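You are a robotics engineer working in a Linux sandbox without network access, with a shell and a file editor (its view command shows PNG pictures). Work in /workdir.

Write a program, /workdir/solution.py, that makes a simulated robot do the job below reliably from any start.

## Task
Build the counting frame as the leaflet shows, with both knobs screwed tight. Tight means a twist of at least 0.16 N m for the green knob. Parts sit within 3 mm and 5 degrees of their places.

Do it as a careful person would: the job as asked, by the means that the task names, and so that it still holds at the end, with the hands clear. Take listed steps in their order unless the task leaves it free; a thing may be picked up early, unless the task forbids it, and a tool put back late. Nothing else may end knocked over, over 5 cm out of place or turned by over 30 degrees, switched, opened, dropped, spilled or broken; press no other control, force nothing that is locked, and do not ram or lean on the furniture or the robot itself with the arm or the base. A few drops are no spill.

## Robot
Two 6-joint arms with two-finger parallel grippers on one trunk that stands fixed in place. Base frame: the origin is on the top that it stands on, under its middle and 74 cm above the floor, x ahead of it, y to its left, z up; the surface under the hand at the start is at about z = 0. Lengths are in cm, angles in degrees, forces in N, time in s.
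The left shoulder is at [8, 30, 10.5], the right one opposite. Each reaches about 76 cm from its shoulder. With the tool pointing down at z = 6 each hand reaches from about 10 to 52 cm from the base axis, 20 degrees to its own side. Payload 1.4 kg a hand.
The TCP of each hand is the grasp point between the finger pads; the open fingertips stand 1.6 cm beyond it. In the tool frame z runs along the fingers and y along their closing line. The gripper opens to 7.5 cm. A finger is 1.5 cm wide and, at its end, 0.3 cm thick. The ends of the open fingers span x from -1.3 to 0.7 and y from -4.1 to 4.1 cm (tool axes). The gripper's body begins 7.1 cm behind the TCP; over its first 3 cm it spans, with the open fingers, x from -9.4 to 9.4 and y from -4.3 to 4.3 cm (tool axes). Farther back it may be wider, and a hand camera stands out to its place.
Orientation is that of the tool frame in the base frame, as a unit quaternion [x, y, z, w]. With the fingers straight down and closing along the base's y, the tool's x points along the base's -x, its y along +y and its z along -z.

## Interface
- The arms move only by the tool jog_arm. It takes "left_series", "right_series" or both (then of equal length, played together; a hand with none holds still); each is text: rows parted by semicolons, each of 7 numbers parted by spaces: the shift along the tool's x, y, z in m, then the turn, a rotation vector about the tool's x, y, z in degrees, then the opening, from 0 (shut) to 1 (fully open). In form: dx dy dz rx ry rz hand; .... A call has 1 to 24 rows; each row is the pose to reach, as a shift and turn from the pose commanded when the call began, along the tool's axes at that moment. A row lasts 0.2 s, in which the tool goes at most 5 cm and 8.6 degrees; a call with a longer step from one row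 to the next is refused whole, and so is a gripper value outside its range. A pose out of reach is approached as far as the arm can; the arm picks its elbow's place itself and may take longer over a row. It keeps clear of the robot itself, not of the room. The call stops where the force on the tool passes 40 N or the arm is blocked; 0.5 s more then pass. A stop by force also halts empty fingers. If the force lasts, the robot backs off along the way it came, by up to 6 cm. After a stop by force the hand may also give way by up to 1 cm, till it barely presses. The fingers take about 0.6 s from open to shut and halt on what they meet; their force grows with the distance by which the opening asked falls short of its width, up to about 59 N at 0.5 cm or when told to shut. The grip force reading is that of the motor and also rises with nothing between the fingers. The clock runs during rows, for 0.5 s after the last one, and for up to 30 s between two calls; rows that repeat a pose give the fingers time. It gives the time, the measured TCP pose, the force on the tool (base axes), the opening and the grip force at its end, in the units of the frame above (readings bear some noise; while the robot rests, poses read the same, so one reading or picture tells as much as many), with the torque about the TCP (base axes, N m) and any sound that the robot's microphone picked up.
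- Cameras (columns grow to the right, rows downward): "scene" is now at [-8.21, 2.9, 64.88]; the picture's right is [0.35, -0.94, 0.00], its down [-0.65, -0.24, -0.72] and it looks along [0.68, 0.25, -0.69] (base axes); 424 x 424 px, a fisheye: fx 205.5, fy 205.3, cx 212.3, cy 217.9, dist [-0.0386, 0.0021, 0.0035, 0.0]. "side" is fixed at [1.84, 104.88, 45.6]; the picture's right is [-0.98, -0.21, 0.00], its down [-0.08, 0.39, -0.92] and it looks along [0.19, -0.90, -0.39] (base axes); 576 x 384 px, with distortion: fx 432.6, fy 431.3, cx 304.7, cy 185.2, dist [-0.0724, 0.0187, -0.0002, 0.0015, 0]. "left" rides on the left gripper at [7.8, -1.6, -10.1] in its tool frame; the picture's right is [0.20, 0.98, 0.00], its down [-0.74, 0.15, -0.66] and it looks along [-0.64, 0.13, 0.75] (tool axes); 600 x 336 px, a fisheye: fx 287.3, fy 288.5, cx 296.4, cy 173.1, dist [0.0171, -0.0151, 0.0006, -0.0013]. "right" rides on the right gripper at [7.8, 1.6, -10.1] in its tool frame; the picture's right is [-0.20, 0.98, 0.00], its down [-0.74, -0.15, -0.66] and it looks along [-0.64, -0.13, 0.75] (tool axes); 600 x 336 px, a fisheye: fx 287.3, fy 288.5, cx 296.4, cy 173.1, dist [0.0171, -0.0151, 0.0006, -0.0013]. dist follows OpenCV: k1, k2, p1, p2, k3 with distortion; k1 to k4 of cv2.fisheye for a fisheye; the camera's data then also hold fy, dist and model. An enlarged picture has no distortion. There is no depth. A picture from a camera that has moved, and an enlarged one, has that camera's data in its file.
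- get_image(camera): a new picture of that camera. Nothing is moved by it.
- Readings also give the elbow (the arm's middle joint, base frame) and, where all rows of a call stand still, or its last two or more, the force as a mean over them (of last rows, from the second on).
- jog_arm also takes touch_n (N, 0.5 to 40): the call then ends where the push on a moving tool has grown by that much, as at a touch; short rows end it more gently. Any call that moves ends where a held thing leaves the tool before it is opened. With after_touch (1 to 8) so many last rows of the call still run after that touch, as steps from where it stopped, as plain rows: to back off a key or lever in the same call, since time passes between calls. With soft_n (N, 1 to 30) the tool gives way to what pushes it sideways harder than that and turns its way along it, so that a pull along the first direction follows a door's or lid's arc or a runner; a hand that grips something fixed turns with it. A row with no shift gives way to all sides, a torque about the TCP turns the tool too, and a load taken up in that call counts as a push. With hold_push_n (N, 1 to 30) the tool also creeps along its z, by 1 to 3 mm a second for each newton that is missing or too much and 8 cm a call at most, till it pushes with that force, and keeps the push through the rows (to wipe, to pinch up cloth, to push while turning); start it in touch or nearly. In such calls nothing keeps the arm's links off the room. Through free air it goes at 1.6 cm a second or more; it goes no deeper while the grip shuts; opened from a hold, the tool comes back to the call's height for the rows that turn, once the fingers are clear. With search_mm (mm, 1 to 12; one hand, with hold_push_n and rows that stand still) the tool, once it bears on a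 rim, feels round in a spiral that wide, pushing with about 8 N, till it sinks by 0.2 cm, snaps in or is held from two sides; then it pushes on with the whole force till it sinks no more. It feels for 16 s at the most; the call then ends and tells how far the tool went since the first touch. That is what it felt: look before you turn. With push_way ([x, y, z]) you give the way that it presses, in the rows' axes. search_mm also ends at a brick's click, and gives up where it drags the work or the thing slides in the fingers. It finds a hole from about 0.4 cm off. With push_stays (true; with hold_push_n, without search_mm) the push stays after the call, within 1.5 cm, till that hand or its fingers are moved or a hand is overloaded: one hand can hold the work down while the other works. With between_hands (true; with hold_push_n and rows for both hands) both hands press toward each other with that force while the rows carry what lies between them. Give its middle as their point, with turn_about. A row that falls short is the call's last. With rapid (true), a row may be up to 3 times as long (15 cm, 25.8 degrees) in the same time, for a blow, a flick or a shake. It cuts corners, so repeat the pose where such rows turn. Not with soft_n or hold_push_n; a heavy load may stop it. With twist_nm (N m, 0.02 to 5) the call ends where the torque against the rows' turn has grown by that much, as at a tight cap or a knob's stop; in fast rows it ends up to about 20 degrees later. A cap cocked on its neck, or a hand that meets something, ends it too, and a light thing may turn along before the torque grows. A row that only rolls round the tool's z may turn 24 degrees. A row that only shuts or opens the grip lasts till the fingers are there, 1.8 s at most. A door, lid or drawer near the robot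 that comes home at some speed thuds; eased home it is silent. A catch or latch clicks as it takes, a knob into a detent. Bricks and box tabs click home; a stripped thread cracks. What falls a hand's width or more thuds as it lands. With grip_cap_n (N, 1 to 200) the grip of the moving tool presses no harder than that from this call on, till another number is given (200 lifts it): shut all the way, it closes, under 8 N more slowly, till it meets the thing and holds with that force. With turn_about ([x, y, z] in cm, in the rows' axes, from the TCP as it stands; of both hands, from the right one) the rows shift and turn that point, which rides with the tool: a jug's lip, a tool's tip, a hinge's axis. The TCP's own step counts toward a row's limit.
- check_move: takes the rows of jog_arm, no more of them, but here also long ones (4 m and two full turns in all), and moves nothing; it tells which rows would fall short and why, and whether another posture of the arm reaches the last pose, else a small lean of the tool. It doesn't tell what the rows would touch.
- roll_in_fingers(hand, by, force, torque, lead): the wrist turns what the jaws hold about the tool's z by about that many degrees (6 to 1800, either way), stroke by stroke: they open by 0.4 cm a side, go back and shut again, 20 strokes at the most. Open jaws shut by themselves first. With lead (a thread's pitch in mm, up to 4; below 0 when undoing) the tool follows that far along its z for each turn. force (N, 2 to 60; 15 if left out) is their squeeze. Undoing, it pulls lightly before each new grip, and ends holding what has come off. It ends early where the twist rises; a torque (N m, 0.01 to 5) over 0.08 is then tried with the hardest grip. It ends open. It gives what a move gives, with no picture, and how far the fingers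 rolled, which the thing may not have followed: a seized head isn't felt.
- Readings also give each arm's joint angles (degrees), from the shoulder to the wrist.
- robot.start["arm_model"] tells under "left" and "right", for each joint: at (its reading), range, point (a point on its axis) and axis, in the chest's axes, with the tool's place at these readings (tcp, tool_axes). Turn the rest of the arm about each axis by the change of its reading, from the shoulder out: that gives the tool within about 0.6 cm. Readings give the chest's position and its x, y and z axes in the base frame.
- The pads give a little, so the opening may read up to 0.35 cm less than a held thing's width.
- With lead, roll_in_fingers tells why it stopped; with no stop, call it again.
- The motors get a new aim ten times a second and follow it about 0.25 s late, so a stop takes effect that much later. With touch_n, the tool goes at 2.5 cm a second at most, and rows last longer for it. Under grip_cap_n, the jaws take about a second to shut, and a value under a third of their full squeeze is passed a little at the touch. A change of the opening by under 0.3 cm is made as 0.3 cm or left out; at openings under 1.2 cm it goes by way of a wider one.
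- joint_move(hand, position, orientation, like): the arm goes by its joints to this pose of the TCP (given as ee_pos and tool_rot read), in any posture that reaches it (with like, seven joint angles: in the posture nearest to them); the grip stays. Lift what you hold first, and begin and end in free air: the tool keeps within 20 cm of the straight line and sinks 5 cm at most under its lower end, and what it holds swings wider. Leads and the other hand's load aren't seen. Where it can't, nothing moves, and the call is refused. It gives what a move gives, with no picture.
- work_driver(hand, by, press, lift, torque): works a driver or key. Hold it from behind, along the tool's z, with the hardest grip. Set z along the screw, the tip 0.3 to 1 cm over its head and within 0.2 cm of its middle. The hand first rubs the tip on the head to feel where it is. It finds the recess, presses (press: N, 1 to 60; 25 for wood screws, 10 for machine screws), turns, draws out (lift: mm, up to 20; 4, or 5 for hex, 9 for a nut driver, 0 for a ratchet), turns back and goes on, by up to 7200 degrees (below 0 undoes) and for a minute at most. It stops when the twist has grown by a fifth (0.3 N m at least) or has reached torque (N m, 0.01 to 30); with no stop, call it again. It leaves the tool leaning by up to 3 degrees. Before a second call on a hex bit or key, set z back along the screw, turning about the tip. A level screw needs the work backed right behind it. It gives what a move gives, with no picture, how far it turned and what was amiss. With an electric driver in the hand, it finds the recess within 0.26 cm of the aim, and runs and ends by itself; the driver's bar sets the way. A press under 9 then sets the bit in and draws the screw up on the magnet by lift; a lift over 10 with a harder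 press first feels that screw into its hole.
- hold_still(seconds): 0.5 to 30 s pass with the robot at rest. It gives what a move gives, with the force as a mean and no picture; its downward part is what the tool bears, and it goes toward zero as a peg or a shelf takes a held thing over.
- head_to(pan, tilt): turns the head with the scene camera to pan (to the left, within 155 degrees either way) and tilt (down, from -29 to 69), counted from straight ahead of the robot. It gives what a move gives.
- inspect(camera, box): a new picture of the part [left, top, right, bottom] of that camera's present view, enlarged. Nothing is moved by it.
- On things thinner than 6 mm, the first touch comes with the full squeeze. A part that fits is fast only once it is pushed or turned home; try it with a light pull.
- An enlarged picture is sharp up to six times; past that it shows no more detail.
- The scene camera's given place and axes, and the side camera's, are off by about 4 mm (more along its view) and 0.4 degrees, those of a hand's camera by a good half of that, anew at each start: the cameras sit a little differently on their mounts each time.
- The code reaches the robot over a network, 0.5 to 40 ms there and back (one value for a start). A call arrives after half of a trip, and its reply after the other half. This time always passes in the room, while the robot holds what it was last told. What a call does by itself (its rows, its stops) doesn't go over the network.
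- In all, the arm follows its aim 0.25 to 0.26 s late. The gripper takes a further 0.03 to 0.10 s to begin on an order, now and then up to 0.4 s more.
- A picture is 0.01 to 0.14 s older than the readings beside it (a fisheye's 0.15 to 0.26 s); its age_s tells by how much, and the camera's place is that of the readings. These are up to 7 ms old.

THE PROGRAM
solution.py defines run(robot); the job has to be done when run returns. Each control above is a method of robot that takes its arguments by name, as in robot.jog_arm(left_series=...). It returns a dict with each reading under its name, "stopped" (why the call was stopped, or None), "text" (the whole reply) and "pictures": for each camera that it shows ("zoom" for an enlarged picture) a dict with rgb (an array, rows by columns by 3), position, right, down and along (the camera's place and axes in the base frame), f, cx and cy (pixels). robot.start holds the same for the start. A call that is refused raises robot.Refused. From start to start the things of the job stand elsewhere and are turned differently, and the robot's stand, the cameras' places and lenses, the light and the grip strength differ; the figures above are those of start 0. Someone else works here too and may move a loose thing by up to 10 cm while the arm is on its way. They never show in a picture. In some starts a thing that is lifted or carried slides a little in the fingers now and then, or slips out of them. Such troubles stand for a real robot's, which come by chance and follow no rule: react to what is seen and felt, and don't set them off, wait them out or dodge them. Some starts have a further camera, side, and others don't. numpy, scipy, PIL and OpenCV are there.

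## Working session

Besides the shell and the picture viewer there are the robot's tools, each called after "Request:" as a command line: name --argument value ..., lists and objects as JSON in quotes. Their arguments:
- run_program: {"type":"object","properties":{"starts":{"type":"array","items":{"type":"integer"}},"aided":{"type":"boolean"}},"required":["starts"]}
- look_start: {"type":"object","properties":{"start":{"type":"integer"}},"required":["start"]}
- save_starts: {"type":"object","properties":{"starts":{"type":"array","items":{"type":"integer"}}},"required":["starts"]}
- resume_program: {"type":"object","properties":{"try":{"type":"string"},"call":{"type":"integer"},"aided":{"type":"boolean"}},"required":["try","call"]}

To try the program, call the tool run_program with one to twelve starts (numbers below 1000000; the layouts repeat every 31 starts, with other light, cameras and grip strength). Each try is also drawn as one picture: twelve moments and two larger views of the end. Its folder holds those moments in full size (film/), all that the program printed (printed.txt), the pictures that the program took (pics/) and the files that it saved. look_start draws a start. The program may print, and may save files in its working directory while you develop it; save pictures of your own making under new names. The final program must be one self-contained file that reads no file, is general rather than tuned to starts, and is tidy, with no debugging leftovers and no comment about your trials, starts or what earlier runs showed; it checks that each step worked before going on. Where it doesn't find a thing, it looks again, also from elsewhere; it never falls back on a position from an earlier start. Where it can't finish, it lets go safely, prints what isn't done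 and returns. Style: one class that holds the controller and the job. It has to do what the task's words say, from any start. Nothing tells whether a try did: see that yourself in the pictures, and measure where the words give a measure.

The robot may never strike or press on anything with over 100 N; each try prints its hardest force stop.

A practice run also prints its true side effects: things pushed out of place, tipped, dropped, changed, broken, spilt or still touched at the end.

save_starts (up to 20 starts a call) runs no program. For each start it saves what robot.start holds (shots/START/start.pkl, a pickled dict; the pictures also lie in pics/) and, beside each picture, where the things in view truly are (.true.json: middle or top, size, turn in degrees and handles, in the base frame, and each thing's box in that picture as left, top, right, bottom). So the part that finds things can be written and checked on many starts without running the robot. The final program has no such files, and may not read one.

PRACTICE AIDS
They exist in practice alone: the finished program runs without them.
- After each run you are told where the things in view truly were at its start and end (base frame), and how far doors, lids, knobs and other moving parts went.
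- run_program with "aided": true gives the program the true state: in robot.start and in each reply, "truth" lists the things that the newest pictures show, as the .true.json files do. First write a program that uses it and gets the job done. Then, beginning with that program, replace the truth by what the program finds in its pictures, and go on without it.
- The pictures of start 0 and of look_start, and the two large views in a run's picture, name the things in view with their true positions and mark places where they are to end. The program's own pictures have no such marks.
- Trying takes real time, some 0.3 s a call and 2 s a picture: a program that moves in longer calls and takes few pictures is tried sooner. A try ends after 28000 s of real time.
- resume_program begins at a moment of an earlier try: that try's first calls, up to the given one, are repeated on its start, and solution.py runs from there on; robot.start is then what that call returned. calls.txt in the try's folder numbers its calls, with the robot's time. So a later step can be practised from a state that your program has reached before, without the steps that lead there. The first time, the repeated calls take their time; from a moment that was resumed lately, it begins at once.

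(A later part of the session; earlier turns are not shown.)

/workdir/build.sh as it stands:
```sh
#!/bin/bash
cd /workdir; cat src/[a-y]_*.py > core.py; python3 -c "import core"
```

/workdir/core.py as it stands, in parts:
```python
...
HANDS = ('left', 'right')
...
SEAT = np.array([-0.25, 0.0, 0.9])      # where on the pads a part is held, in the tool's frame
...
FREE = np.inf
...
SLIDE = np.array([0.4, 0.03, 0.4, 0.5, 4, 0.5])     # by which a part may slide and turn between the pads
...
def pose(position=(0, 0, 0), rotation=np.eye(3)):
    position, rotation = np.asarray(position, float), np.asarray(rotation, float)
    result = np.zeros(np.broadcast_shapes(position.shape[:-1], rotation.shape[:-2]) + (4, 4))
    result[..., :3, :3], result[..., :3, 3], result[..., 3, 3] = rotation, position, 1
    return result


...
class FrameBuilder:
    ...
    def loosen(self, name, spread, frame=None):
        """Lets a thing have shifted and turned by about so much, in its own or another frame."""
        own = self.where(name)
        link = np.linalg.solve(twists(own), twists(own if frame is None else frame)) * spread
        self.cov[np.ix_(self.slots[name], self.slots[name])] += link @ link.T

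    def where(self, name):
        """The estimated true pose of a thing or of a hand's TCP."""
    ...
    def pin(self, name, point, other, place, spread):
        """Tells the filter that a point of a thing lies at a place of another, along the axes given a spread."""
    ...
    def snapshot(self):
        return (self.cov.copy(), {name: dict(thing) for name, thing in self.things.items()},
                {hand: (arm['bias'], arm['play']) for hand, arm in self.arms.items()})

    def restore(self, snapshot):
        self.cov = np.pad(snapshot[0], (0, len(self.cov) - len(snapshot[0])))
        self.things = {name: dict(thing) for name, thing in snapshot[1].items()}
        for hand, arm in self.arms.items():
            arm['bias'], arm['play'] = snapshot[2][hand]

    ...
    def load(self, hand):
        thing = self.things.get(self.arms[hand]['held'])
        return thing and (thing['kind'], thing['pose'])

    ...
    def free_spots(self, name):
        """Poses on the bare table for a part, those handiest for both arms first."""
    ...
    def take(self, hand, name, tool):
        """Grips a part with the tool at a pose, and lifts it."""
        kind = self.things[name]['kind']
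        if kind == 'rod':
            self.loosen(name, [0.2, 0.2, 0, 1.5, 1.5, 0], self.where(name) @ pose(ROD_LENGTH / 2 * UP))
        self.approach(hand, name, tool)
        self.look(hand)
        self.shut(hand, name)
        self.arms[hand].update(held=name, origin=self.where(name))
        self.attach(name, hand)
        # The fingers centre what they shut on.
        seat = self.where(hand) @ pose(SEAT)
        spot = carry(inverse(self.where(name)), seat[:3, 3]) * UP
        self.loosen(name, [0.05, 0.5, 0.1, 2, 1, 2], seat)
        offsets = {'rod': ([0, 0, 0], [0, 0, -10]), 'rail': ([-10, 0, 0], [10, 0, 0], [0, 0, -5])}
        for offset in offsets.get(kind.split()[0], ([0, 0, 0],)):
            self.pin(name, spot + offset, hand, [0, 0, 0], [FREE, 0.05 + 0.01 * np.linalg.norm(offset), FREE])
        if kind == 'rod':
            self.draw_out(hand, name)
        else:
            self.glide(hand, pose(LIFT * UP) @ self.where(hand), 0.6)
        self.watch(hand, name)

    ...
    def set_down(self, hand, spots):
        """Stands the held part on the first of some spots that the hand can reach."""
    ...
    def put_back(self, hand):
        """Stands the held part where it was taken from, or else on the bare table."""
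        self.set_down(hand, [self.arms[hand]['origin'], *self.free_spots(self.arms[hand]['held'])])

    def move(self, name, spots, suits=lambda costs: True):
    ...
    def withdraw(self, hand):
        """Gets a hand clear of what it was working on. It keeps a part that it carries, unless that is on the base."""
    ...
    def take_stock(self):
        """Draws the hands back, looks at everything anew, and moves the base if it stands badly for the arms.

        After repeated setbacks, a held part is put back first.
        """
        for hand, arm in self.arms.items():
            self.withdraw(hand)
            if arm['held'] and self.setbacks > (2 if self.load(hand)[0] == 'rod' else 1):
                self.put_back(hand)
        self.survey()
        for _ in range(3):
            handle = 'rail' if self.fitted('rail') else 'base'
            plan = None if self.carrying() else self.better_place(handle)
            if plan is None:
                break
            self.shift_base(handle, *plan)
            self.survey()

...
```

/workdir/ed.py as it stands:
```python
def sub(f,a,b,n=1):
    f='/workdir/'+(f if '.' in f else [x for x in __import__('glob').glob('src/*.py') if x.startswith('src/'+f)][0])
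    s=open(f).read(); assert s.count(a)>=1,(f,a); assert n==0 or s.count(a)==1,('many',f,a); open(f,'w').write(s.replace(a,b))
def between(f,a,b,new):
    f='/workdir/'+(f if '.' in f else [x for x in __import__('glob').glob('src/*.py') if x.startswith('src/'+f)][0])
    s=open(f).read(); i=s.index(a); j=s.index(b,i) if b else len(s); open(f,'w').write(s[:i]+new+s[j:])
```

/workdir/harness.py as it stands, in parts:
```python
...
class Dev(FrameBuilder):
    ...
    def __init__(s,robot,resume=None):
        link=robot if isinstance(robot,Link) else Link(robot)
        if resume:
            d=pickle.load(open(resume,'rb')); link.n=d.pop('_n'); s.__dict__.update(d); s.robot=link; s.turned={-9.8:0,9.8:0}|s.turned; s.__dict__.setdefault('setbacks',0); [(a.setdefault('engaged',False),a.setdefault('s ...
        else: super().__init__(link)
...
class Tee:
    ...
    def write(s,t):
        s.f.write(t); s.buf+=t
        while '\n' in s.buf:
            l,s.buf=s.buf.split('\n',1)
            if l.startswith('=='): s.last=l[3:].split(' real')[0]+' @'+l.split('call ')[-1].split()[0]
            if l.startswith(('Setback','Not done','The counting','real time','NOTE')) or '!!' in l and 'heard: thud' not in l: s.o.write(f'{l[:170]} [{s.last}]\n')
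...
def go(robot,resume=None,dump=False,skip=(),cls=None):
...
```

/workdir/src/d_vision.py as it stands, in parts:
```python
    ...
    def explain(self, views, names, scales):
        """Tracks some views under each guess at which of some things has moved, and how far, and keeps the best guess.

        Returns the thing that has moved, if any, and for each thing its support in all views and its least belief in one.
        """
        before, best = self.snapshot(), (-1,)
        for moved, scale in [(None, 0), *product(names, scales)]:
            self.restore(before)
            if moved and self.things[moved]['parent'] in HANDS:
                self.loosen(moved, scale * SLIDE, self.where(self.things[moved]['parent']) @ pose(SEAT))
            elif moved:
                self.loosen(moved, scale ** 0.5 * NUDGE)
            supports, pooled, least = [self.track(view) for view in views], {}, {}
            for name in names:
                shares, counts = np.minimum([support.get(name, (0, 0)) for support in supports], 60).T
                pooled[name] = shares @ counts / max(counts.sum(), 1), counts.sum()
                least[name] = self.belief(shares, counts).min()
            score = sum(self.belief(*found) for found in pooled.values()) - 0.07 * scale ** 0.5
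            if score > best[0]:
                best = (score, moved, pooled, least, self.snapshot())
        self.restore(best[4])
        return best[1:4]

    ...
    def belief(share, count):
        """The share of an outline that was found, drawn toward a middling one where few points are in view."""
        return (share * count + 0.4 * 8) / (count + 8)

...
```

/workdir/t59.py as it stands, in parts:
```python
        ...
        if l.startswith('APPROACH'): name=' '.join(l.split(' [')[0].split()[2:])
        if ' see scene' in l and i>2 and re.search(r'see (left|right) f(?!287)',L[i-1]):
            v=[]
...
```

```bash
cd /workdir && for d in runs/04[0-8]_*; do [ -f $d/log.txt ] || continue; grep -n -E "confirm scene.*MOVED rod|confirm right \[.*MOVED rod|confirm left \[.*MOVED rod" $d/log.txt | sed "s#^#${d#runs/} #" | cut -c1-330; done | head -70
```

```text
040_start16 86:  [78] confirm scene ('rod 1',) 0.10/58 + 0.59/43 | 0.11/58 + 0.60/44 | 0.00/12 + 0.61/43 [0.04 0.35 0.01] MOVED rod 1
040_start18 75:  [51] confirm scene ('rod 2',) 0.88/52 + 0.26/66 | 0.89/52 + 0.32/53 | 0.89/52 + 0.51/67 [ 0.07 -0.17 -0.09] MOVED rod 2
040_start18 79:  [57] confirm scene ('rod 2', 'base') 0.12/34 0.77/310 + 0.42/68 0.72/282 | 0.12/29 0.80/295 + 0.44/68 0.72/282 | 0.50/58 0.76/241 + 0.47/54 0.72/284 | 0.12/34 0.77/309 + 0.42/68 0.72/282 | 0.12/34 0.77/309 + 0.42/68 0.72/282 [ 0.99 -3.24 -1.19] [ 0.07 -0.04  0.  ] MOVED rod 2
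040_start18 82:  [63] confirm left ['rod 2'] 0.42/53 + 0.03/126 + 0.02/37 | 0.41/57 + 0.24/138 + 0.03/45 | 0.41/58 + 0.30/153 + 0.15/56 [-0.36  0.64  0.16] MOVED rod 2
040_start18 112:  [79] confirm scene ('rod 2',) 0.06/32 + 0.23/54 | 0.06/33 + 0.41/58 | 0.06/18 + 0.38/43 [-0.3  -0.92 -0.67] MOVED rod 2
040_start18 116:  [86] confirm scene ('rod 2', 'base') 0.03/47 0.79/318 + 0.40/58 0.69/274 | 0.17/48 0.78/311 + 0.44/61 0.70/268 | 0.49/79 0.74/252 + 0.16/45 0.68/275 | 0.02/44 0.78/317 + 0.39/58 0.69/274 | 0.03/43 0.78/317 + 0.39/58 0.69/274 [-0.23  0.95 -0.05] [ 0.01 -0.02  0.  ] MOVED rod 2
040_start23 115:  [107] confirm right ['rod 2'] 0.45/49 + 0.46/173 + 0.08/44 | 0.48/49 + 0.50/172 + 0.35/44 | 0.48/49 + 0.54/172 + 0.23/44 [-0.34  0.15  0.24] MOVED rod 2
040_start23 144:  [145] confirm scene ('rod 1', 'base') 0.18/42 0.57/346 + 0.52/49 0.61/269 | 0.30/41 0.57/345 + 0.59/50 0.62/271 | 0.45/24 0.54/325 + 0.52/43 0.61/275 | 0.18/42 0.57/346 + 0.52/49 0.61/269 | 0.18/42 0.57/347 + 0.52/49 0.61/269 [ 0.11  0.29 -0.15] [-0.    0.03 -0.  ] MOVED rod 1
042_start44 101:  [45] confirm scene ('rod 1',) 0.00/0 + 0.38/5 | 0.55/21 + 0.50/3 | 0.56/21 + 0.50/3 [-0.31  0.32 -0.03] MOVED rod 1
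042_start44 108:  [53] confirm scene ('rod 1',) 0.00/0 + 0.29/5 | 0.00/0 + 0.72/3 | 0.00/0 + 0.49/6 [ 0.07 -0.05  0.2 ] MOVED rod 1
042_start44 160:  [128] confirm scene ('rod 3',) 0.02/63 + 0.00/56 | 0.40/51 + 0.61/50 | 0.42/49 + 0.57/52 [ 0.04 -4.52 -0.05] MOVED rod 3
042_start44 163:  [131] confirm scene ('rod 3',) 0.05/60 + 0.05/58 | 0.16/63 + 0.10/60 | 0.18/63 + 0.11/59 [-0.64 -0.11 -0.09] MOVED rod 3
042_start44 230:  [175] confirm right ['rod 3'] 0.36/21 + 0.06/34 + 0.37/42 | 0.38/21 + 0.31/34 + 0.35/42 | 0.34/21 + 0.32/33 + 0.32/43 [-0.16  0.03 -0.03] MOVED rod 3
042_start48 166:  [89] confirm right ['rod 1'] 0.29/50 + 0.12/174 + 0.21/44 | 0.29/50 + 0.30/173 + 0.22/43 | 0.29/52 + 0.29/173 + 0.13/44 [ 0.07  0.18 -0.17] MOVED rod 1
042_start59 149:  [61] confirm scene ('rod 3',) 0.71/58 + 0.05/58 | 0.73/66 + 0.63/50 | 0.74/66 + 0.63/50 [-1.91 -0.45  0.05] MOVED rod 3
042_start66 170:  [89] confirm left ['rod 2'] 0.19/46 + 0.01/157 + 0.14/42 | 0.43/50 + 0.44/187 + 0.56/42 | 0.44/50 + 0.44/187 + 0.56/42 [-0.89  0.07  0.18] MOVED rod 2
042_start66 173:  [92] confirm scene ('rod 2', 'base') 0.45/50 0.72/237 + 0.43/51 0.75/245 | 0.56/52 0.73/235 + 0.49/51 0.76/245 | 0.57/47 0.72/238 + 0.47/50 0.76/245 | 0.46/50 0.72/237 + 0.43/51 0.75/245 | 0.46/50 0.72/237 + 0.43/51 0.75/245 [-0.36 -0.07 -0.4 ] [-0.02  0.    0.  ] MOVED rod 2
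042_start74 98:  [44] confirm scene ('rod 3',) 0.76/24 + 0.46/58 | 0.80/65 + 0.85/51 | 0.81/65 + 0.85/51 [0.1  1.82 0.09] MOVED rod 3
042_start74 120:  [82] confirm right ['rod 3'] 0.61/52 + 0.59/188 + 0.16/47 | 0.67/51 + 0.66/186 + 0.46/49 | 0.68/50 + 0.64/186 + 0.46/49 [-0.19 -0.35 -0.25] MOVED rod 3
042_start74 128:  [95] confirm scene ('rod 3', 'base') 0.40/51 0.71/366 + 0.67/50 0.74/172 | 0.54/51 0.71/365 + 0.70/49 0.74/173 | 0.54/51 0.71/365 + 0.68/49 0.74/173 | 0.40/51 0.71/366 + 0.67/50 0.74/172 | 0.40/51 0.71/366 + 0.67/50 0.74/172 [-0.08 -0.31  0.04] [0.01 0.01 0.  ] MOVED rod 3
042_start78 134:  [98] confirm scene ('rod 1', 'base') 0.14/50 0.65/336 + 0.19/21 0.80/159 | 0.31/53 0.65/331 + 0.21/24 0.81/157 | 0.30/53 0.65/331 + 0.30/26 0.80/158 | 0.14/50 0.65/336 + 0.19/21 0.80/159 | 0.14/50 0.65/336 + 0.19/21 0.80/159 [ 0.12 -0.07 -0.15] [-0.    0.04 -0.  ] MOVED rod 1
043_start79 196:  [127] confirm scene ('rod 2', 'base') 0.13/46 0.71/307 + 0.49/46 0.68/247 | 0.28/45 0.71/305 + 0.52/45 0.68/247 | 0.47/47 0.67/263 + 0.46/39 0.68/247 | 0.13/46 0.71/307 + 0.50/46 0.68/247 | 0.12/46 0.71/307 + 0.50/46 0.68/247 [ 0.4   0.36 -0.09] [-0.01  0.02 -0.  ] MOVED rod 2
045_start127 116:  [75] confirm right ['rod 3'] 0.40/50 + 0.17/172 + 0.47/48 | 0.37/52 + 0.33/183 + 0.18/50 | 0.48/49 + 0.44/169 + 0.49/48 [-0.04  0.13  0.01] MOVED rod 3
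045_start127 148:  [123] confirm scene ('rod 2', 'base') 0.36/49 0.65/471 + 0.39/48 0.80/129 | 0.58/48 0.65/471 + 0.44/47 0.83/128 | 0.58/48 0.65/471 + 0.43/47 0.83/128 | 0.36/49 0.65/471 + 0.39/48 0.80/129 | 0.36/49 0.65/471 + 0.39/48 0.80/129 [ 0.38  0.37 -0.05] [-0.06  0.   -0.  ] MOVED rod 2
048_start203 228:  [173] confirm scene ('rod 2', 'base') 0.26/41 0.69/369 + 0.36/48 0.66/256 | 0.25/43 0.69/369 + 0.35/49 0.66/257 | 0.63/34 0.66/331 + 0.42/40 0.66/261 | 0.25/41 0.69/369 + 0.36/48 0.66/256 | 0.25/41 0.69/369 + 0.37/48 0.66/256 [ 2.15  2.75 -1.24] [-0.  0. -0.] MOVED rod 2
048_start203 290:  [206] confirm scene ('rod 2',) 0.01/45 + 0.46/39 | 0.83/55 + 0.32/48 | 0.83/55 + 0.51/50 [-1.8  -2.43  1.82] MOVED rod 2
```

```bash
cd /workdir && ls -d runs/*_start* | wc -l; for d in runs/0[2-4][0-9]_*; do f=$d/log.txt; [ -f $f ] || f=$d/printed.txt; [ -f $f ] || continue; awk -v d=${d#runs/} '/^==/{step=$2} /!!/ && !/heard: thud.\]$/ && /(slip|left the|leaves|out of the fing|lost)/ {print d, step, substr($0,1,170)}' $f; done | head -60
```

```text
165
026_start0 start_knob(-9.8,)   [211] !! stopped in row 4 (left hand): the held thing left the tool; the commanded pose is now the measured one ['heard: thud, thud', 'stopped in row 4 (left hand): the
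027_start0 tighten(9.8,)   [449] !! stopped in row 6 (left hand): the held thing left the tool; the commanded pose is now the measured one ['stopped in row 6 (left hand): the held thing left the 
027_start0 tighten(9.8,)   [458] !! stopped in row 4 (left hand): the held thing left the tool; the commanded pose is now the measured one ['stopped in row 4 (left hand): the held thing left the 
041_start27 fit_rail('rail',   [492] !! stopped in row 1 (right hand): the held thing left the tool; the commanded pose is now the measured one ['stopped in row 1 (right hand): the held thing left th
042_start78 fit_rail('rail',   [490] !! stopped in row 4 (right hand): the held thing left the tool; the commanded pose is now the measured one ['stopped in row 4 (right hand): the held thing left th
043_start105 shift_base:   [644] !! stopped in row 8 (left hand): the held thing left the tool; the commanded pose is now the measured one ['stopped in row 8 (left hand): the held thing left the 
043_start75 fit_rail('rail',   [478] !! stopped in row 6 (right hand): the held thing left the tool; the commanded pose is now the measured one ['stopped in row 6 (right hand): the held thing left th
045_start142 fit_rail('rail',   [485] !! stopped in row 4 (right hand): the held thing left the tool; the commanded pose is now the measured one ['stopped in row 4 (right hand): the held thing left th
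048_start90 fit_rail('rail',   [507] !! stopped in row 5 (left hand): the held thing left the tool; the commanded pose is now the measured one ['stopped in row 5 (left hand): the held thing left the 
```

```bash
cd /workdir && cat runs/04[0-8]_*/log.txt runs/044_*/printed.txt 2>/dev/null | grep -E "^Setback" | sed -E 's/[0-9]+//g; s/(left|right)/H/; s/\[.*\]//' | sort | uniq -c | sort -rn; cat src/c_motion.py
```

```text
     13 Setback: the rod  is not where it was.
     11 Setback: the H hand does not get to .
      9 Setback: the H hand cannot reach .
      8 Setback: a part is missing.
      6 Setback: the base was not found.
      6 Setback: no hand can turn the knob .
      6 Setback: no clear way for the H hand.
      5 Setback: the rail has slipped out of the H hand.
      4 Setback: the rod  is not seen in its place.
      4 Setback: the rail is not where it was.
      4 Setback: the blue  is not where it was.
      4 Setback: the H hand has not got hold of the rail.
      4 Setback: the H hand has no room to turn the knob .
      3 Setback: the rod  is not seen in the H hand.
      3 Setback: the rail had to be laid flat.
      2 Setback: the rod  sticks in the holder.
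      2 Setback: the knob  is not where it was.
      2 Setback: the H hand cannot bring the rod  to its place.
      1 Setback: the yellow  is not where it was.
      1 Setback: the knob  is not seen in its place.
      1 Setback: the H hand was stopped.
      1 Setback: the H hand does not line up.
      1 Setback: no hand can bring the knob  to its place.
    # ---- Motion --------------------------------------------------------------------------

    def read_pose(self, hand):
        return pose(self.reading[hand + '_ee_pos'], Rotation.from_quat(self.reading[hand + '_tool_rot']).as_matrix())

    def width(self, hand):
        return self.reading[hand + '_gripper_width']

    def take_reading(self, reply, moved=None):
        self.reading = reply
        for hand, arm in self.arms.items():
            # The TCP is read more finely than the joints, so it sets their last digit.
            coarse = np.array(reply[hand + '_joint angles'])[JOINTS]
            position = reply[hand + '_ee_pos']
            angles = self.motor_angles(hand, pose(position, self.motor_pose(hand, coarse)[:3, :3]), coarse)
            if hand == moved:
                # A joint that has moved has taken up its play anew.
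                kept = 0.94 * np.exp(-np.abs(angles - arm['angles']) / 8)
                slot = self.slots[hand, 'play']
                self.cov[slot, :] *= kept[:, None]
                self.cov[:, slot] *= kept
                self.cov[slot, slot] += PLAY ** 2 * (1 - kept ** 2)
                arm['play'] = arm['play'] * kept
            arm['angles'] = angles
            for kind, side in (('finger+', 0.5), ('finger-', -0.5)):
                self.things[f'{hand} {kind}']['pose'] = pose([0, side * self.width(hand), 0])

    def send(self, hand, commands, rest=1, **options):
        """Plays commanded tool poses as rows. Tells whether the robot's own body has left room for them."""
        arm, poses = self.arms[hand], []
        for goal in commands:
            last = poses[-1] if poses else arm['command']
            step = inverse(last) @ goal
            shift, vector = step[:3, 3], turn_vector(step[:3, :3])
            count = int(max(np.linalg.norm(shift) / 4.8, np.linalg.norm(vector) / 8.3)) + 1
            poses += [last @ pose(shift * i / count, turn(vector * i / count)) for i in range(1, count + 1)]
        poses += [poses[-1]] * rest
        while poses:
            steps = inverse(arm['command']) @ np.array(poses[:24])
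            vectors = turn_vector(steps[:, :3, :3])
            count = int(np.argmax(np.append(np.linalg.norm(vectors, axis=1) > 150, True)))
            rows = np.column_stack([steps[:, :3, 3] / 100, vectors, np.full(len(steps), arm['opening'] / FULL_OPENING)])
            text = '; '.join(' '.join(f'{value:.6f}' for value in row) for row in rows[:count])
            reply = self.robot.jog_arm(**{hand + '_series': text}, **options)
            self.take_reading(reply, hand)
            arm['command'], poses = poses[count - 1], poses[count:]
            cut_short = reply['stopped'] or 'out of reach' in reply['text']
            for each in HANDS if reply['stopped'] else [hand] * cut_short:
                self.halt(each)
            self.check_load(hand)
            if cut_short and "robot's body" in reply['text']:
                return False
            if reply['stopped'] or cut_short and poses:
                raise RuntimeError(f'the {hand} hand was stopped')
        return True

    def halt(self, hand):
        """Commands the pose that the hand has. Rows count from that pose, and a stop leaves it in doubt for both."""
        self.arms[hand].update(command=self.read_pose(hand), way=np.zeros(6))
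        position, orientation, angles = (self.reading[f'{hand}_{key}'] for key in ('ee_pos', 'tool_rot', 'joint angles'))
        self.take_reading(self.robot.joint_move(hand=hand, position=position, orientation=orientation, like=angles), hand)

    def check_load(self, hand):
        name = self.arms[hand]['held']
        if name and self.width(hand) < 0.6 * HANDLING[self.things[name]['kind']]['width']:
            self.release(hand)
            raise RuntimeError(f'the {name} has slipped out of the {hand} hand')

    def friction(self, hand, angles, push=0):
        """By how much each joint trails its command, and how far it gives under the arm's weight and a downward push."""
        links = self.chain(hand, angles)
        axes, points = self.joint_axes(hand, links)
        reach = ((points[2] + points[3]) / 2 - points[1]) @ np.cross(axes[1], UP)
        torques = -push * np.cross(axes, carry(links[5] @ self.arms[hand]['tool'], SEAT) - points)[:, 2] / 100
        return (np.array([0.41, 0.43 + 0.042 * abs(reach), 0.94, 0.93, 0.82, 0.76]),
                np.array([0, -0.01 * reach, -0.2, 0, -0.05, 0]) + self.arms[hand]['trim'] + np.degrees(torques / STIFFNESS))

    def follow(self, hand, path, ease=False, push=0, **options):
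        """Moves through true joint angles, pushing down with a force; each command leads its joint by its lag."""
        arm = self.arms[hand]
        path = np.vstack([arm['angles'], np.reshape(path, (-1, 6)) - arm['bias'] - arm['play']])
        if ease:
            path = np.vstack([path[:-1], path[-2] + np.outer([0.5, 0.8, 0.95, 1], path[-1] - path[-2])])
        mark, commands = arm['angles'].copy(), []
        for angles in path[1:]:
            moved = np.abs(angles - mark) > 0.15
            arm['way'], mark = np.where(moved, np.sign(angles - mark), arm['way']), np.where(moved, angles, mark)
            lag, sag = self.friction(hand, angles, push)
            commands.append(angles + sag + arm['way'] * lag)
        steps = np.diff(np.vstack([path, path[-1]]), axis=0)
        commands = np.vstack([commands + DELAY * (steps[:-1] + steps[1:]) / 2, commands[-1]])
        commands = np.clip(commands, arm['low'] - JOINT_MARGIN + 0.5, arm['high'] + JOINT_MARGIN - 0.5)
        if not self.send(hand, self.motor_pose(hand, commands), 0, **options):
            arm['snags'].append(self.motor_pose(hand, path[-1]))
            raise RuntimeError(f"the {hand} hand has come too near the robot's body")

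    def levers(self, hand, point):
        """How far a point that the hand carries goes for a degree of each joint."""
        axes, points = self.joint_axes(hand, self.chain(hand, self.true_angles(hand)))
        return np.radians(np.cross(axes, point - points))

    def astray(self, hand, posture, points):
        """How far carried points are off the arc on which the shoulder takes them to a posture."""
        error = (posture - self.true_angles(hand)) * (1 - SHOULDER)
        return max(np.linalg.norm(np.cross(error @ levers, unit(levers[1])))
                   for levers in (self.levers(hand, point) for point in points))

    def settle(self, hand, posture, points, within):
        """Rocks all joints but the shoulder into a posture with a dying swing, which friction cannot hold up."""
        arm = self.arms[hand]
        levers = self.levers(hand, np.mean(points, axis=0))
        signs = np.array([1, 0, 1, -1, -np.sign(levers[0] @ levers[4]), 1])
        swing = np.append(np.linspace(3.2, 0.9, 12) * (-1.0) ** np.arange(12), 0)
        start = arm['angles']
        for _ in range(4):
            if self.astray(hand, posture, points) < within and not arm['way'].any():
                break
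            wanted = np.where(SHOULDER, start, posture - arm['bias'] - arm['play'])
            lag, sag = self.friction(hand, wanted)
            arm['way'] = np.zeros(6)
            if not self.send(hand, self.motor_pose(hand, wanted + sag + np.outer(swing, signs * lag)), 0):
                self.follow(hand, wanted + arm['bias'] + arm['play'], ease=True)       # there is no room to swing
                break
            arm['trim'] = np.clip(arm['trim'] + 0.6 * (wanted - arm['angles']) * (1 - SHOULDER), -0.5, 0.5)

    def nod(self, hand, angle):
        """Turns the shoulder alone to a true angle. Returns how far short of it the TCP has stopped, downward."""
        arm = self.arms[hand]
        command = self.motor_angles(hand, arm['command'], arm['angles'])
        change = angle - self.true_angles(hand)[1]
        lag, sag = self.friction(hand, arm['angles'])
        lever = np.linalg.norm(self.levers(hand, self.where(hand)[:3, 3])[1])
        commands = np.tile(command, (int(abs(change) * lever / 0.4) + 1, 1))
        commands[:, 1] = arm['angles'][1] + sag[1] + np.sign(change) * lag[1] + np.linspace(0, change, len(commands) + 1)[1:]
        self.send(hand, self.motor_pose(hand, commands))
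        return (angle - self.true_angles(hand)[1]) * lever

    def line(self, hand, goal, step):
        """True joint angles along the straight way from here to a tool pose."""
        start = self.where(hand)
        shift, vector = goal[:3, 3] - start[:3, 3], turn_vector(goal[:3, :3] @ start[:3, :3].T)
        count = int(max(np.linalg.norm(shift) / step, np.linalg.norm(vector) / (3 * step))) + 1
        part = np.arange(1, count + 1)[:, None] / count
        poses = pose(start[:3, 3] + part * shift, turn(part * vector) @ start[:3, :3])
        path, margins = self.solve(hand, poses, self.true_angles(hand))
        if margins.min() < -2.5:
            raise RuntimeError(f'the {hand} hand cannot reach {goal[:3, 3].round(1)}')
        return path

    def glide(self, hand, goal, step=0.8):
        self.follow(hand, self.line(hand, goal, step))

    def set_opening(self, hand, opening):
        self.arms[hand]['opening'] = opening
        self.send(hand, [self.arms[hand]['command']], 0)
```

```bash
cd /workdir && cat > /tmp/e.py <<'EOF'
from ed import *
sub('d','''        before, best = self.snapshot(), (-1,)
        for moved, scale in [(None, 0), *product(names, scales)]:
            self.restore(before)
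            if moved and self.things[moved]['parent'] in HANDS:
                self.loosen(moved, scale * SLIDE, self.where(self.things[moved]['parent']) @ pose(SEAT))
            elif moved:
''','''        before, best, others = self.snapshot(), (-np.inf,), []
        for moved, scale in [(None, 0), *product(names, scales)]:
            self.restore(before)
            hand = moved and self.things[moved]['parent']
            if hand in HANDS:
                if scale > 1:
                    self.things[moved]['pose'] = self.arms[hand]['as_taken']
                self.loosen(moved, scale * SLIDE, self.where(hand) @ pose(SEAT))
            elif moved:
''')
sub('d','''            score = sum(self.belief(*found) for found in pooled.values()) - 0.07 * scale ** 0.5
''','''            score = sum(self.belief(*found) for found in pooled.values()) - 0.07 * scale ** 0.5
            others.append(sum(np.prod(found) for support in supports for name, found in support.items() if self.things[name]['parent'] not in HANDS))
            if hand in HANDS:
                score -= max(others[0] - others[-1] - 10, 0) / 100     # it gains nothing by taking over the edges behind it
''')
sub('f','''            self.pin(name, spot + offset, hand, [0, 0, 0], [FREE, 0.05 + 0.01 * np.linalg.norm(offset), FREE])
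''','''            self.pin(name, spot + offset, hand, [0, 0, 0], [FREE, 0.05 + 0.01 * np.linalg.norm(offset), FREE])
        self.arms[hand]['as_taken'] = self.things[name]['pose']
''')
sub('f','''        """Stands the held part where it was taken from, or else on the bare table."""
        self.set_down(hand, [self.arms[hand]['origin'], *self.free_spots(self.arms[hand]['held'])])
''','''        """Stands the held part where it was taken from, or else on the bare table."""
        self.set_down(hand, [self.arms[hand]['origin'], *self.free_spots(self.arms[hand]['held'])])
''')
sub('h','''        After repeated setbacks, a held part is put back first.
        """
        for hand, arm in self.arms.items():
            self.withdraw(hand)
            if arm['held'] and self.setbacks > (2 if self.load(hand)[0] == 'rod' else 1):
                self.put_back(hand)
''','''        After repeated setbacks, a held part is put back first. A rod stands nowhere but in its holder.
        """
        for hand, arm in self.arms.items():
            self.withdraw(hand)
            if arm['held'] and self.load(hand)[0] != 'rod' and self.setbacks > 1:
                self.put_back(hand)
            elif arm['held'] and self.setbacks > 2:
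                self.things[arm['held']]['pose'] = arm['as_taken']
                self.set_down(hand, [arm['origin']])
''')
EOF
PYTHONPATH=. python3 /tmp/e.py && ./build.sh && python3 - <<'EOF'
import re
s=open('/workdir/harness.py').read()
s=s.replace("(a.setdefault('engaged',False),a.setdefault('snags',[]))","(a.setdefault('engaged',False),a.setdefault('snags',[]),a['held'] and a.setdefault('as_taken',s.things[a['held']]['pose']))")
open('/workdir/harness.py','w').write(s)
EOF
cat stub_dev.py; cat > solution.py <<'EOF'
import sys
sys.path.insert(0,'/workdir')
from harness import *
def run(robot):
    go(robot,resume='/workdir/runs/048_start203/ck_150.pkl',skip=('knob','bead','rail'))
EOF
grep -n "def load" -A6 src/*.py
```

```text
import sys; sys.path.insert(0,'/workdir')
from harness import *
def run(robot): go(robot,dump=False)
src/e_plan.py:37:    def load(self, hand):
src/e_plan.py-38-        thing = self.things.get(self.arms[hand]['held'])
src/e_plan.py-39-        return thing and (thing['kind'], thing['pose'])
src/e_plan.py-40-
src/e_plan.py-41-    @staticmethod
src/e_plan.py-42-    def distance(frame, part, points):
src/e_plan.py-43-        """How far points lie outside the box round a solid."""
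```

Request:
resume_program --try "048_start203" --call 150 --aided true

```text
start 203: the program ran to its end; ended at 316 s after 50 calls; force stops 0; side effects: none; picture: runs/049_start203/film.png
truly, at the start (base frame, cm): counting frame base middle [10.0, -13.4, 9.3], turned 180.0 degrees; wooden rod middle [38.9, -22.5, 8.5], turned -111.0 degrees; wooden rod middle [37.3, -26.7, 8.5], turned -111.0 degrees; wooden rod middle [35.6, -30.9, 8.5], turned -111.0 degrees; red wooden bead middle [35.2, 35.4, 1.8], turned -113.0 degrees; red wooden bead middle [26.8, 32.0, 1.8], turned -113.0 degrees; yellow wooden bead middle [31.8, 43.8, 1.8], turned -113.0 degrees; yellow wooden bead middle [38.5, 27.0, 1.8], turned -113.0 degrees; yellow wooden bead middle [37.7, 41.3, 1.8], turned -113.0 degrees; blue wooden bead middle [29.3, 37.9, 1.8], turned -113.0 degrees; blue wooden bead middle [32.6, 29.5, 1.8], turned -113.0 degrees; blue wooden bead middle [43.6, 38.7, 1.8], turned -113.0 degrees; blue wooden bead middle [41.0, 32.8, 1.8], turned -113.0 degrees; top rail middle [28.2, -5.2, 0.9], turned -83.0 degrees; green knob middle [40.0, 7.4, 1.2], turned -59.0 degrees; green knob middle [18.0, -26.9, 1.2], turned -146.0 degrees
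truly, at the end (base frame, cm): counting frame base middle [17.7, -16.1, 9.3], turned 137.0 degrees; wooden rod middle [21.3, -19.5, 8.7], turned -65.0 degrees; wooden rod middle [14.0, -12.7, 8.7], turned -64.0 degrees; wooden rod middle [17.7, -16.1, 8.7], turned -50.0 degrees; red wooden bead middle [35.2, 35.4, 1.8], turned -113.0 degrees; red wooden bead middle [26.8, 32.0, 1.8], turned -113.0 degrees; yellow wooden bead middle [31.8, 43.8, 1.8], turned -113.0 degrees; yellow wooden bead middle [38.5, 27.0, 1.8], turned -113.0 degrees; yellow wooden bead middle [37.7, 41.3, 1.8], turned -113.0 degrees; blue wooden bead middle [29.3, 37.9, 1.8], turned -113.0 degrees; blue wooden bead middle [32.6, 29.5, 1.8], turned -113.0 degrees; blue wooden bead middle [43.6, 38.7, 1.8], turned -113.0 degrees; blue wooden bead middle [41.0, 32.8, 1.8], turned -113.0 degrees; top rail middle [28.2, -5.2, 0.9], turned -83.0 degrees; green knob middle [40.0, 7.4, 1.2], turned -59.0 degrees; green knob middle [18.0, -26.9, 1.2], turned -146.0 degrees
The counting frame is built. [fit_rod('rod', 5.0, 0.7) @150]
real time 186 calls 200 t 314.5 [fit_rod('rod', 5.0, 0.7) @150]
```

```bash
cd /workdir && grep -E "confirm|poised|done" runs/049_start203/log.txt | cut -c1-420; grep -n -B12 -A6 "Setback" runs/048_start156/log.txt | cut -c1-240 | head -70
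```

```text
  [152] confirm right ('rod 2',) 0.67/61 | 0.68/61 [-0.1  -0.07 -0.  ] 
  [156] confirm scene ('rod 2',) 0.63/55 + 0.67/61 | 0.61/55 + 0.67/61 | 0.61/55 + 0.67/61 [-0.22  0.   -0.  ] 
  [158] confirm right ('rod 2',) 0.60/72 | 0.60/72 [ 0.  0. -0.] 
  [159] confirm scene ('rod 2',) 0.64/46 + 0.60/72 | 0.64/46 + 0.60/72 | 0.64/46 + 0.60/72 [-0. -0. -0.] 
  [166] confirm right ('rod 2',) 0.70/50 | 0.71/49 [ 0.04 -0.03 -0.03] 
  [167] confirm scene ('rod 2',) 0.63/53 + 0.70/49 | 0.62/53 + 0.71/49 | 0.63/53 + 0.71/49 [ 0.07 -0.03 -0.  ] 
  [169] confirm right ('rod 2', 'base') 0.39/50 0.66/253 | 0.42/50 0.66/253 | 0.39/50 0.66/253 [-0.03  0.05 -0.02] [-0.04  0.01 -0.  ] 
  [173] confirm scene ('rod 2', 'base') 0.27/42 0.69/366 + 0.41/50 0.66/253 | 0.27/43 0.69/366 + 0.40/50 0.66/253 | 0.61/36 0.65/328 + 0.43/39 0.66/255 | 0.27/42 0.69/366 + 0.40/50 0.66/253 | 0.27/42 0.69/366 + 0.40/50 0.66/253 [-0.07  0.02 -0.01] [-0.   -0.01 -0.  ] 
  [178] confirm right ['rod 2'] 0.36/50 + 0.55/167 + 0.28/40 [ 0.04 -0.03  0.03] 
  [178] poised rod 2: true [14.0, -12.8, 11.9] yaw -64.0 tilt 4 | est-true [-0.18  0.08  0.03] lean 3.9 | base  est-true [-0.14  0.09 -0.  ] lean 0.0
  [183] confirm right ['rod 2'] 0.28/40 + 0.47/127 + 0.27/26 [ 0.02 -0.01 -0.02] 
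  done rod 2: true [14.0, -12.7, 8.7] yaw -64.0 tilt 0 | est-true [-0.07  0.13 -0.  ] lean 0.1
207-  [154] confirm right ['rod 2'] 0.33/49 + 0.29/172 + 0.22/39 [-0.09  0.01  0.  ] 
208-  [157] settle x3 0.10 -> 0.01
209-  [160] confirm right ['rod 2'] 0.32/50 + 0.30/172 + 0.25/39 [-0.03  0.02 -0.02] 
210-  [160] poised rod 2: true [14.8, 11.7, 12.3] yaw -41.0 tilt 2 | est-true [-0.1   0.08  0.  ] lean 2.1 | base  est-true [-0.05  0.05 -0.  ] lean 0.0
211-  [161] nod short 0.33 F [-1.1, -4.8, -0.6] rod 2: true [14.8, 11.8, 10.3] yaw -41.0 tilt 1 | est-true [-0.06  0.12 -0.05] lean 0.8
212-  [162] glide [-0.02 -0.    0.3 ] rot [ 0.2 -0.1 -0. ] F [2.1, 8.6, 3.7]
213-  [165] confirm right ['rod 2'] 0.35/41 + 0.31/129 + 0.20/25 [-0.02 -0.02 -0.09] 
214-  [167] glide [ 0.   -0.08  0.29] rot [ 0.2 -0.1  0.1] F [-0.2, 0.8, -3.1]
215-  [168] see right f287 base:0.71/156 [ 0.01 -0.04  0.  ] rail:0.69/118 rod 2:0.30/63 [ 0.   -0.04  0.  ]
216-  [168] shows right rod 2 [ 0.3 63. ]
217-  [169] see scene f741 base:0.66/280 [ 0.    0.03 -0.  ] rail:0.74/84 rod 1:0.13/23 rod 2:0.24/18 [0.   0.02 0.  ]
218-  [169] shows scene rod 2 [ 0.24 18.  ]
219:Setback: the rod 2 is not seen in its place.
220-  [170] glide [-0.03 -0.18  0.27] rot [-0.2 -0.  -0.1] F [-0.7, -1.4, -4.6]
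221-  [173] travel right  [-140.   14.   64.   82.   89.    2.] 4.1
222-  [184] see scene f771 base:0.69/335 [0.02 0.02 0.  ] rod 2:0.40/35 [0.02 0.02 0.  ]
223-  [184] see scene f771 base:0.68/319 [-0.01  0.   -0.  ] rod 2:0.40/35 [-0. -0.  0.] rod 3:0.05/33
224-  [184] shows scene rod 3 [ 0.05 33.  ]
225-  [184] see scene f457 rail:0.71/138
--
284-  [212] confirm right ['rod 3'] 0.21/33 + 0.27/93 + 0.19/31 [-0.18  0.12  0.03] 
285-  [214] settle x2 0.21 -> 0.04
286-  [217] confirm right ['rod 3'] 0.16/16 + 0.30/23 + 0.20/32 [-0.08  0.02  0.01] 
287-  [217] poised rod 3: true [12.5, 7.3, 12.1] yaw -55.0 tilt 2 | est-true [-0.06  0.07 -0.09] lean 2.0 | base  est-true [-0.05  0.06 -0.  ] lean 0.0
288-  [218] nod short 0.18 F [-1.2, -3.8, -1.8] rod 3: true [12.5, 7.4, 10.2] yaw -55.0 tilt 1 | est-true [-0.05  0.15 -0.13] lean 1.0
289-  [219] glide [-0.02  0.03  0.13] rot [ 0.1 -0.1 -0.1] F [1.0, 7.4, 3.3]
290-  [222] confirm right ['rod 3'] 0.17/21 + 0.32/51 + 0.16/17 [-0.01 -0.03 -0.05] 
291-  [224] glide [ 0.09 -0.04  0.21] rot [-0.   0.1 -0.2] F [2.0, 1.8, -1.8]
292-  [225] see right f287 base:0.60/189 [-0.02  0.05 -0.  ] rail:0.71/84 rod 3:0.24/22 [-0.01  0.05 -0.  ]
293-  [225] shows right rod 3 [ 0.24 22.  ]
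294-  [226] see scene f782 base:0.63/289 [ 0.01 -0.05 -0.  ] rail:0.81/119 rod 1:0.21/32 rod 2:0.19/22 rod 3:0.17/17 [ 0.01 -0.05  0.  ]
295-  [226] shows scene rod 3 [ 0.17 17.  ]
296:Setback: the rod 3 is not seen in its place.
297-  [227] glide [ 0.06 -0.13  0.13] rot [-0.1  0.1 -0.2] F [0.8, 0.3, -3.7]
298-  [230] travel right  [-140.   15.   61.   82.   89.    1.] 5.4
299-  [241] see scene f792 base:0.65/323 [-0.03 -0.02 -0.  ] rod 3:0.41/33 [-0.03 -0.02 -0.  ]
300-  [241] see scene f792 base:0.66/316 [-0.02 -0.   -0.  ] red 1:0.00/20 rod 3:0.41/33 [-0.02 -0.   -0.  ]
301-  [241] shows scene red 1 [ 0. 20.]
302-  [241] see scene f456 rail:0.70/138
```

```bash
cd /workdir && cp stub_dev.py solution.py && cat src/g_survey.py
```

```text
    # ---- Finding the things --------------------------------------------------------------

    def chart(self, views):
        """Pieces views from one place together into a plan of the table's plane, with a map for each paint."""
        camera = self.where(views[0]['eye'] + ' eye')
        xs, ys = np.meshgrid(np.arange(-12, 80, CHART_STEP), np.arange(-78, 86, CHART_STEP))
        points = np.dstack([xs, ys, np.zeros_like(xs)])
        ahead = unit(points - camera[:3, 3]) @ camera[:3, 2] > 0.45
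        paints = {pattern['paint']: np.zeros(xs.shape, np.float32) for pattern in PATTERNS.values()}
        for view in sorted(views, key=lambda view: view['focal'][0]):
            pixels = self.project(view, camera, points)
            seen = ahead & np.all((pixels > 1) & (pixels < view['size'] - 2), axis=2)
            for paint, image in paints.items():
                image[seen] = self.sample(self.paint_map(view, paint), pixels)[seen]
        return dict(views=views, eye=camera[:3, 3], corner=points[0, 0, :2], paints=paints,
                    screened=np.zeros(xs.shape, np.float32))

    @staticmethod
    def on_chart(chart, points):
        """The pixels of a chart at which points appear."""
        eye = chart['eye']
        scale = eye[2] / np.maximum(eye[2] - points[:, 2:], 1)
        return (eye[:2] + scale * (points[:, :2] - eye[:2]) - chart['corner']) / CHART_STEP

    def blank_out(self, chart, name):
        """Marks what a thing covers on a chart as neither here nor there.

        Things may reach up in front of the leaflet, so it only rules out the places that it screens.
        """
        for part in SHAPES[self.things[name]['kind']]:
            grown = part['middle'] + (part['points'] - part['middle']) * (1 + 0.3 / part['half'])
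            hull = cv2.convexHull(self.on_chart(chart, carry(self.where(name), grown)).round().astype(np.int32))
            covered = cv2.fillConvexPoly(np.zeros(chart['paints']['wood'].shape, np.uint8), hull, 1) > 0
            if name == 'leaflet':
                chart['screened'][covered] = 1
            else:
                for image in chart['paints'].values():
                    image[covered] = np.minimum(image[covered], 0.2)

    def match(self, chart, pattern):
        """The pose on the table at which a pattern fits a chart best, and how well it fits, up to 1."""
        corner, step, size = np.array([-4.0, -60.0, 0]), 0.4, (160, 325)

        def total(image, points, weights):
            origins = self.on_chart(chart, points)
            scales = self.on_chart(chart, points + [step, 0, 0])[:, 0] - origins[:, 0]
            return sum(weight * cv2.warpAffine(image, np.array([[k, 0, u], [0, k, v]]), size,
                                               flags=cv2.INTER_LINEAR | cv2.WARP_INVERSE_MAP)
                       for weight, k, (u, v) in zip(np.float32(weights), scales, origins))

        best, screened = (-1.0, None), total(chart['screened'], corner[None] + UP, [1])
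        for yaw in pattern['yaws']:
            points = carry(upright(corner, yaw), pattern['points'])
            score = total(chart['paints'][pattern['paint']], points, pattern['weights']) - screened
            _, _, _, cell = cv2.minMaxLoc(cv2.GaussianBlur(score, (0, 0), 0.7))
            if score[cell[::-1]] > best[0]:
                best = (float(score[cell[::-1]]), upright(corner + step * np.append(cell, 0), yaw) @ pattern['rest'])
        return best

    def wanting(self):
        """The kinds of which some have not been found."""
        return [kind for kind, count in STOCK.items() if len(self.named(kind)) < count or kind in self.adrift]

    def find_one(self, chart, kind):
        """Enters a thing of a kind in the filter, if a chart shows one. Returns the names entered."""
        pattern, name, before = PATTERNS[kind], self.spare_name(kind), self.snapshot()
        fit, frame = self.match(chart, pattern)
        if fit < pattern['least']:
            return []
        self.put(name, kind, frame, pattern['spread'])
        view = max(chart['views'], key=lambda view: (len(self.outline(view, [name])['points']), view['focal'][0]))
        support, frame = self.track(view, [name]).get(name, (0, 0)), self.where(name)
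        self.restore(before)
        if self.belief(*support) < 0.25:
            return []
        self.put(name, kind, frame, pattern['spread'])
        return [name]

    def find_base(self, chart):
        """Tries the base where it last stood and where a chart shows its like. Returns the names entered."""
        matches = [self.match(chart, PATTERNS[kind]) for kind in ['base'] + ['frame'] * len(self.fitted('rail'))]
        frames = [frame for fit, frame in matches if fit > PATTERNS['base']['least']]
        if 'base' in self.things:
            last = self.where('base')
            frames = [last] + [frame @ upright([0, 0, 0], 180 * (frame[:3, 0] @ last[:3, 0] < 0)) for frame in frames]
        before, best, seen = self.snapshot(), (0.35, None), []
        for frame in frames:
            if any(np.abs(frame - other).max() < 1.5 for other in seen):
                continue
            self.put('base', 'base', frame, PATTERNS['base']['spread'])
            view = self.picture('scene', self.corners('base'))
            support = self.track(view)
            seen.append(self.where('base'))
            if self.belief(*support.get('base', (0, 0))) > best[0]:
                best = (self.belief(*support['base']), (view, support, self.snapshot()))
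            self.restore(before)
        if best[1] is None:
            return []
        view, support, after = best[1]
        self.restore(after)
        self.adrift.discard('base')
        self.read_base(view, support)
        return ['base'] + self.fitted()

    def find_things(self, views):
        """Enters in the filter those of the wanting things that some views from one place show."""
        chart = self.chart(views)
        for name, thing in self.things.items():
            if thing['kind'] in STOCK and not {name, thing['parent']} & self.adrift:
                self.blank_out(chart, name)
        for kind in STOCK:
            while kind in self.wanting():
                found = self.find_base(chart) if kind == 'base' else self.find_one(chart, kind)
                if not found:
                    break
                for name in found:
                    self.blank_out(chart, name)
        for view in views:
            self.track(view)

    def vantage(self, hand, points):
        """A posture, high over the table, from which a hand's camera looks well down on most of some points."""
        def worth(camera):
            pixels = self.project(self.lenses[hand], camera, points) / self.lenses[hand]['size']
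            seen = np.all((pixels > 0.08) & (pixels < [0.92, 0.6]), axis=1)
            return np.mean(seen * (1 + unit(camera[:3, 3] - points)[:, 2]))

        postures = self.random.uniform(*LOOKOUTS, (1000, 6))
        tools = self.tool_pose(hand, postures)
        usable = (tools[:, 2, 3] > 24) & (self.clearance(hand, postures) > 3)
        return postures[np.argmax(usable * [worth(camera) for camera in tools @ self.things[hand + ' eye']['pose']])]

    def gauge(self, hand):
        """Learns an arm's errors from views of the base, which cannot be taken for anything else."""
        slot = self.slots[hand, 'bias']
        for _ in range(3):
            if self.cov[slot, slot].max() < 1.5 ** 2:
                break
            self.travel(hand, self.vantage(hand, carry(self.where('base'), lattice(LENGTHWISE, [-4, 4], [0, 4, 16]))))
            view, before = self.picture(hand), self.snapshot()
            if self.belief(*self.track(view).get('base', (0, 0))) < 0.45:
                self.restore(before)
        self.park(hand)

    def survey(self):
        """With the arms out of the way, finds anew all that stands on the table; with a part in hand, just the base.

        What the head does not find is looked for with the hands' cameras.
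        """
        for hand in HANDS:
            self.park(hand)
        for name in self.named(*HANDLING):
            if name != 'base' and self.things[name]['parent'] is None and not self.carrying():
                del self.things[name]
        self.adrift = {'base'} & set(self.things)
        self.turn_head([35, 5, 0])
        tiles = [lattice([x - 15, x + 15], [y - 21, y + 21], [0]) for x in (17, 43) for y in (-35, 5, 45)]
        self.find_things([self.picture('scene')] + [self.picture('scene', tile) for tile in tiles])
        self.place_stands()
        free = [hand for hand in HANDS if not self.arms[hand]['held']]
        for hand in free if 'base' not in self.wanting() else ():
            self.gauge(hand)
        for y, hand in product((0, 25, 45), free):
            if set(self.wanting()) <= {'leaflet'}:
                break
            side = np.sign(self.arms[hand]['points'][0, 1])
            self.travel(hand, self.vantage(hand, lattice(range(15, 50, 8), side * y + np.arange(-20, 21, 8), [0, 12])))
            self.look(hand)
            self.find_things([self.picture(hand)])
            self.place_stands()
            self.park(hand)
        if 'base' in self.wanting():
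            raise RuntimeError('the base was not found')

    def place_stands(self):
        """Puts the rods' holder and the beads' tray under their parts, unless they stand there already."""
        for stand, kinds in (('holder', ['rod']), ('tray', COLOURS)):
            points = np.array([self.where(name)[:3, 3] for name in self.named(*kinds) if not self.things[name]['parent']])
            if stand not in self.things and len(points) > 0.8 * sum(STOCK[kind] for kind in kinds):
                middle, sides, yaw = cv2.minAreaRect(points[:, :2].astype(np.float32))
                self.things[stand] = dict(kind=stand, parent=None, pose=upright([*middle, 0], yaw + 90 * (sides[0] < sides[1])))

    def read_base(self, view, support):
        """Finds out from a tracked view which parts are on the base, and which way round it stands."""
        for name in self.fitted():
            if self.belief(*support.get(name, (0, 0))) < 0.18:
                del self.things[name]
        if not self.fitted():
            self.read_digits(view)
        for kind, x, z in self.vacant():
            if kind not in self.wanting():
                break
            name = self.spare_name(kind)
            self.put_on_base(name, kind, x, z)
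            if not self.shows(view, name, 0.37 if kind == 'rail' else 0.3):        # other edges may pass for the rail's
                del self.things[name]
                break
        for kind, x, _ in self.vacant():
            if kind == 'knob':
                self.turned[x] = 0
                self.tight.discard(x)

    def read_digits(self, view):
        """Turns the base's frame so that the digits are on its -y side."""
        camera, solids, inks = self.where('scene eye'), self.placed_solids(), []
        for side in (-1, 1):
            patches = [lattice(x + np.linspace(-0.6, 0.6, 9), side * np.linspace(2.1, 3.3, 9), [PLATE_TOP + 0.1]) for _, _, x in ROWS]
            points = carry(self.where('base'), np.vstack(patches))
            points = points[~self.hidden(camera[:3, 3], points + 0.2 * UP, solids, -1)]
            levels = self.sample(view['level'], self.project(view, camera, points)[None])
            inks.append(np.percentile(levels, 75) - np.percentile(levels, 8))
        if inks[1] > inks[0]:
            half_turn = upright([0, 0, 0], 180)
            self.things['base']['pose'] = self.things['base']['pose'] @ half_turn
            signs = np.ones(len(self.cov))
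            signs[self.slots['base']] = [-1, -1, 1, -1, -1, 1]
            self.cov = self.cov * np.outer(signs, signs)
```

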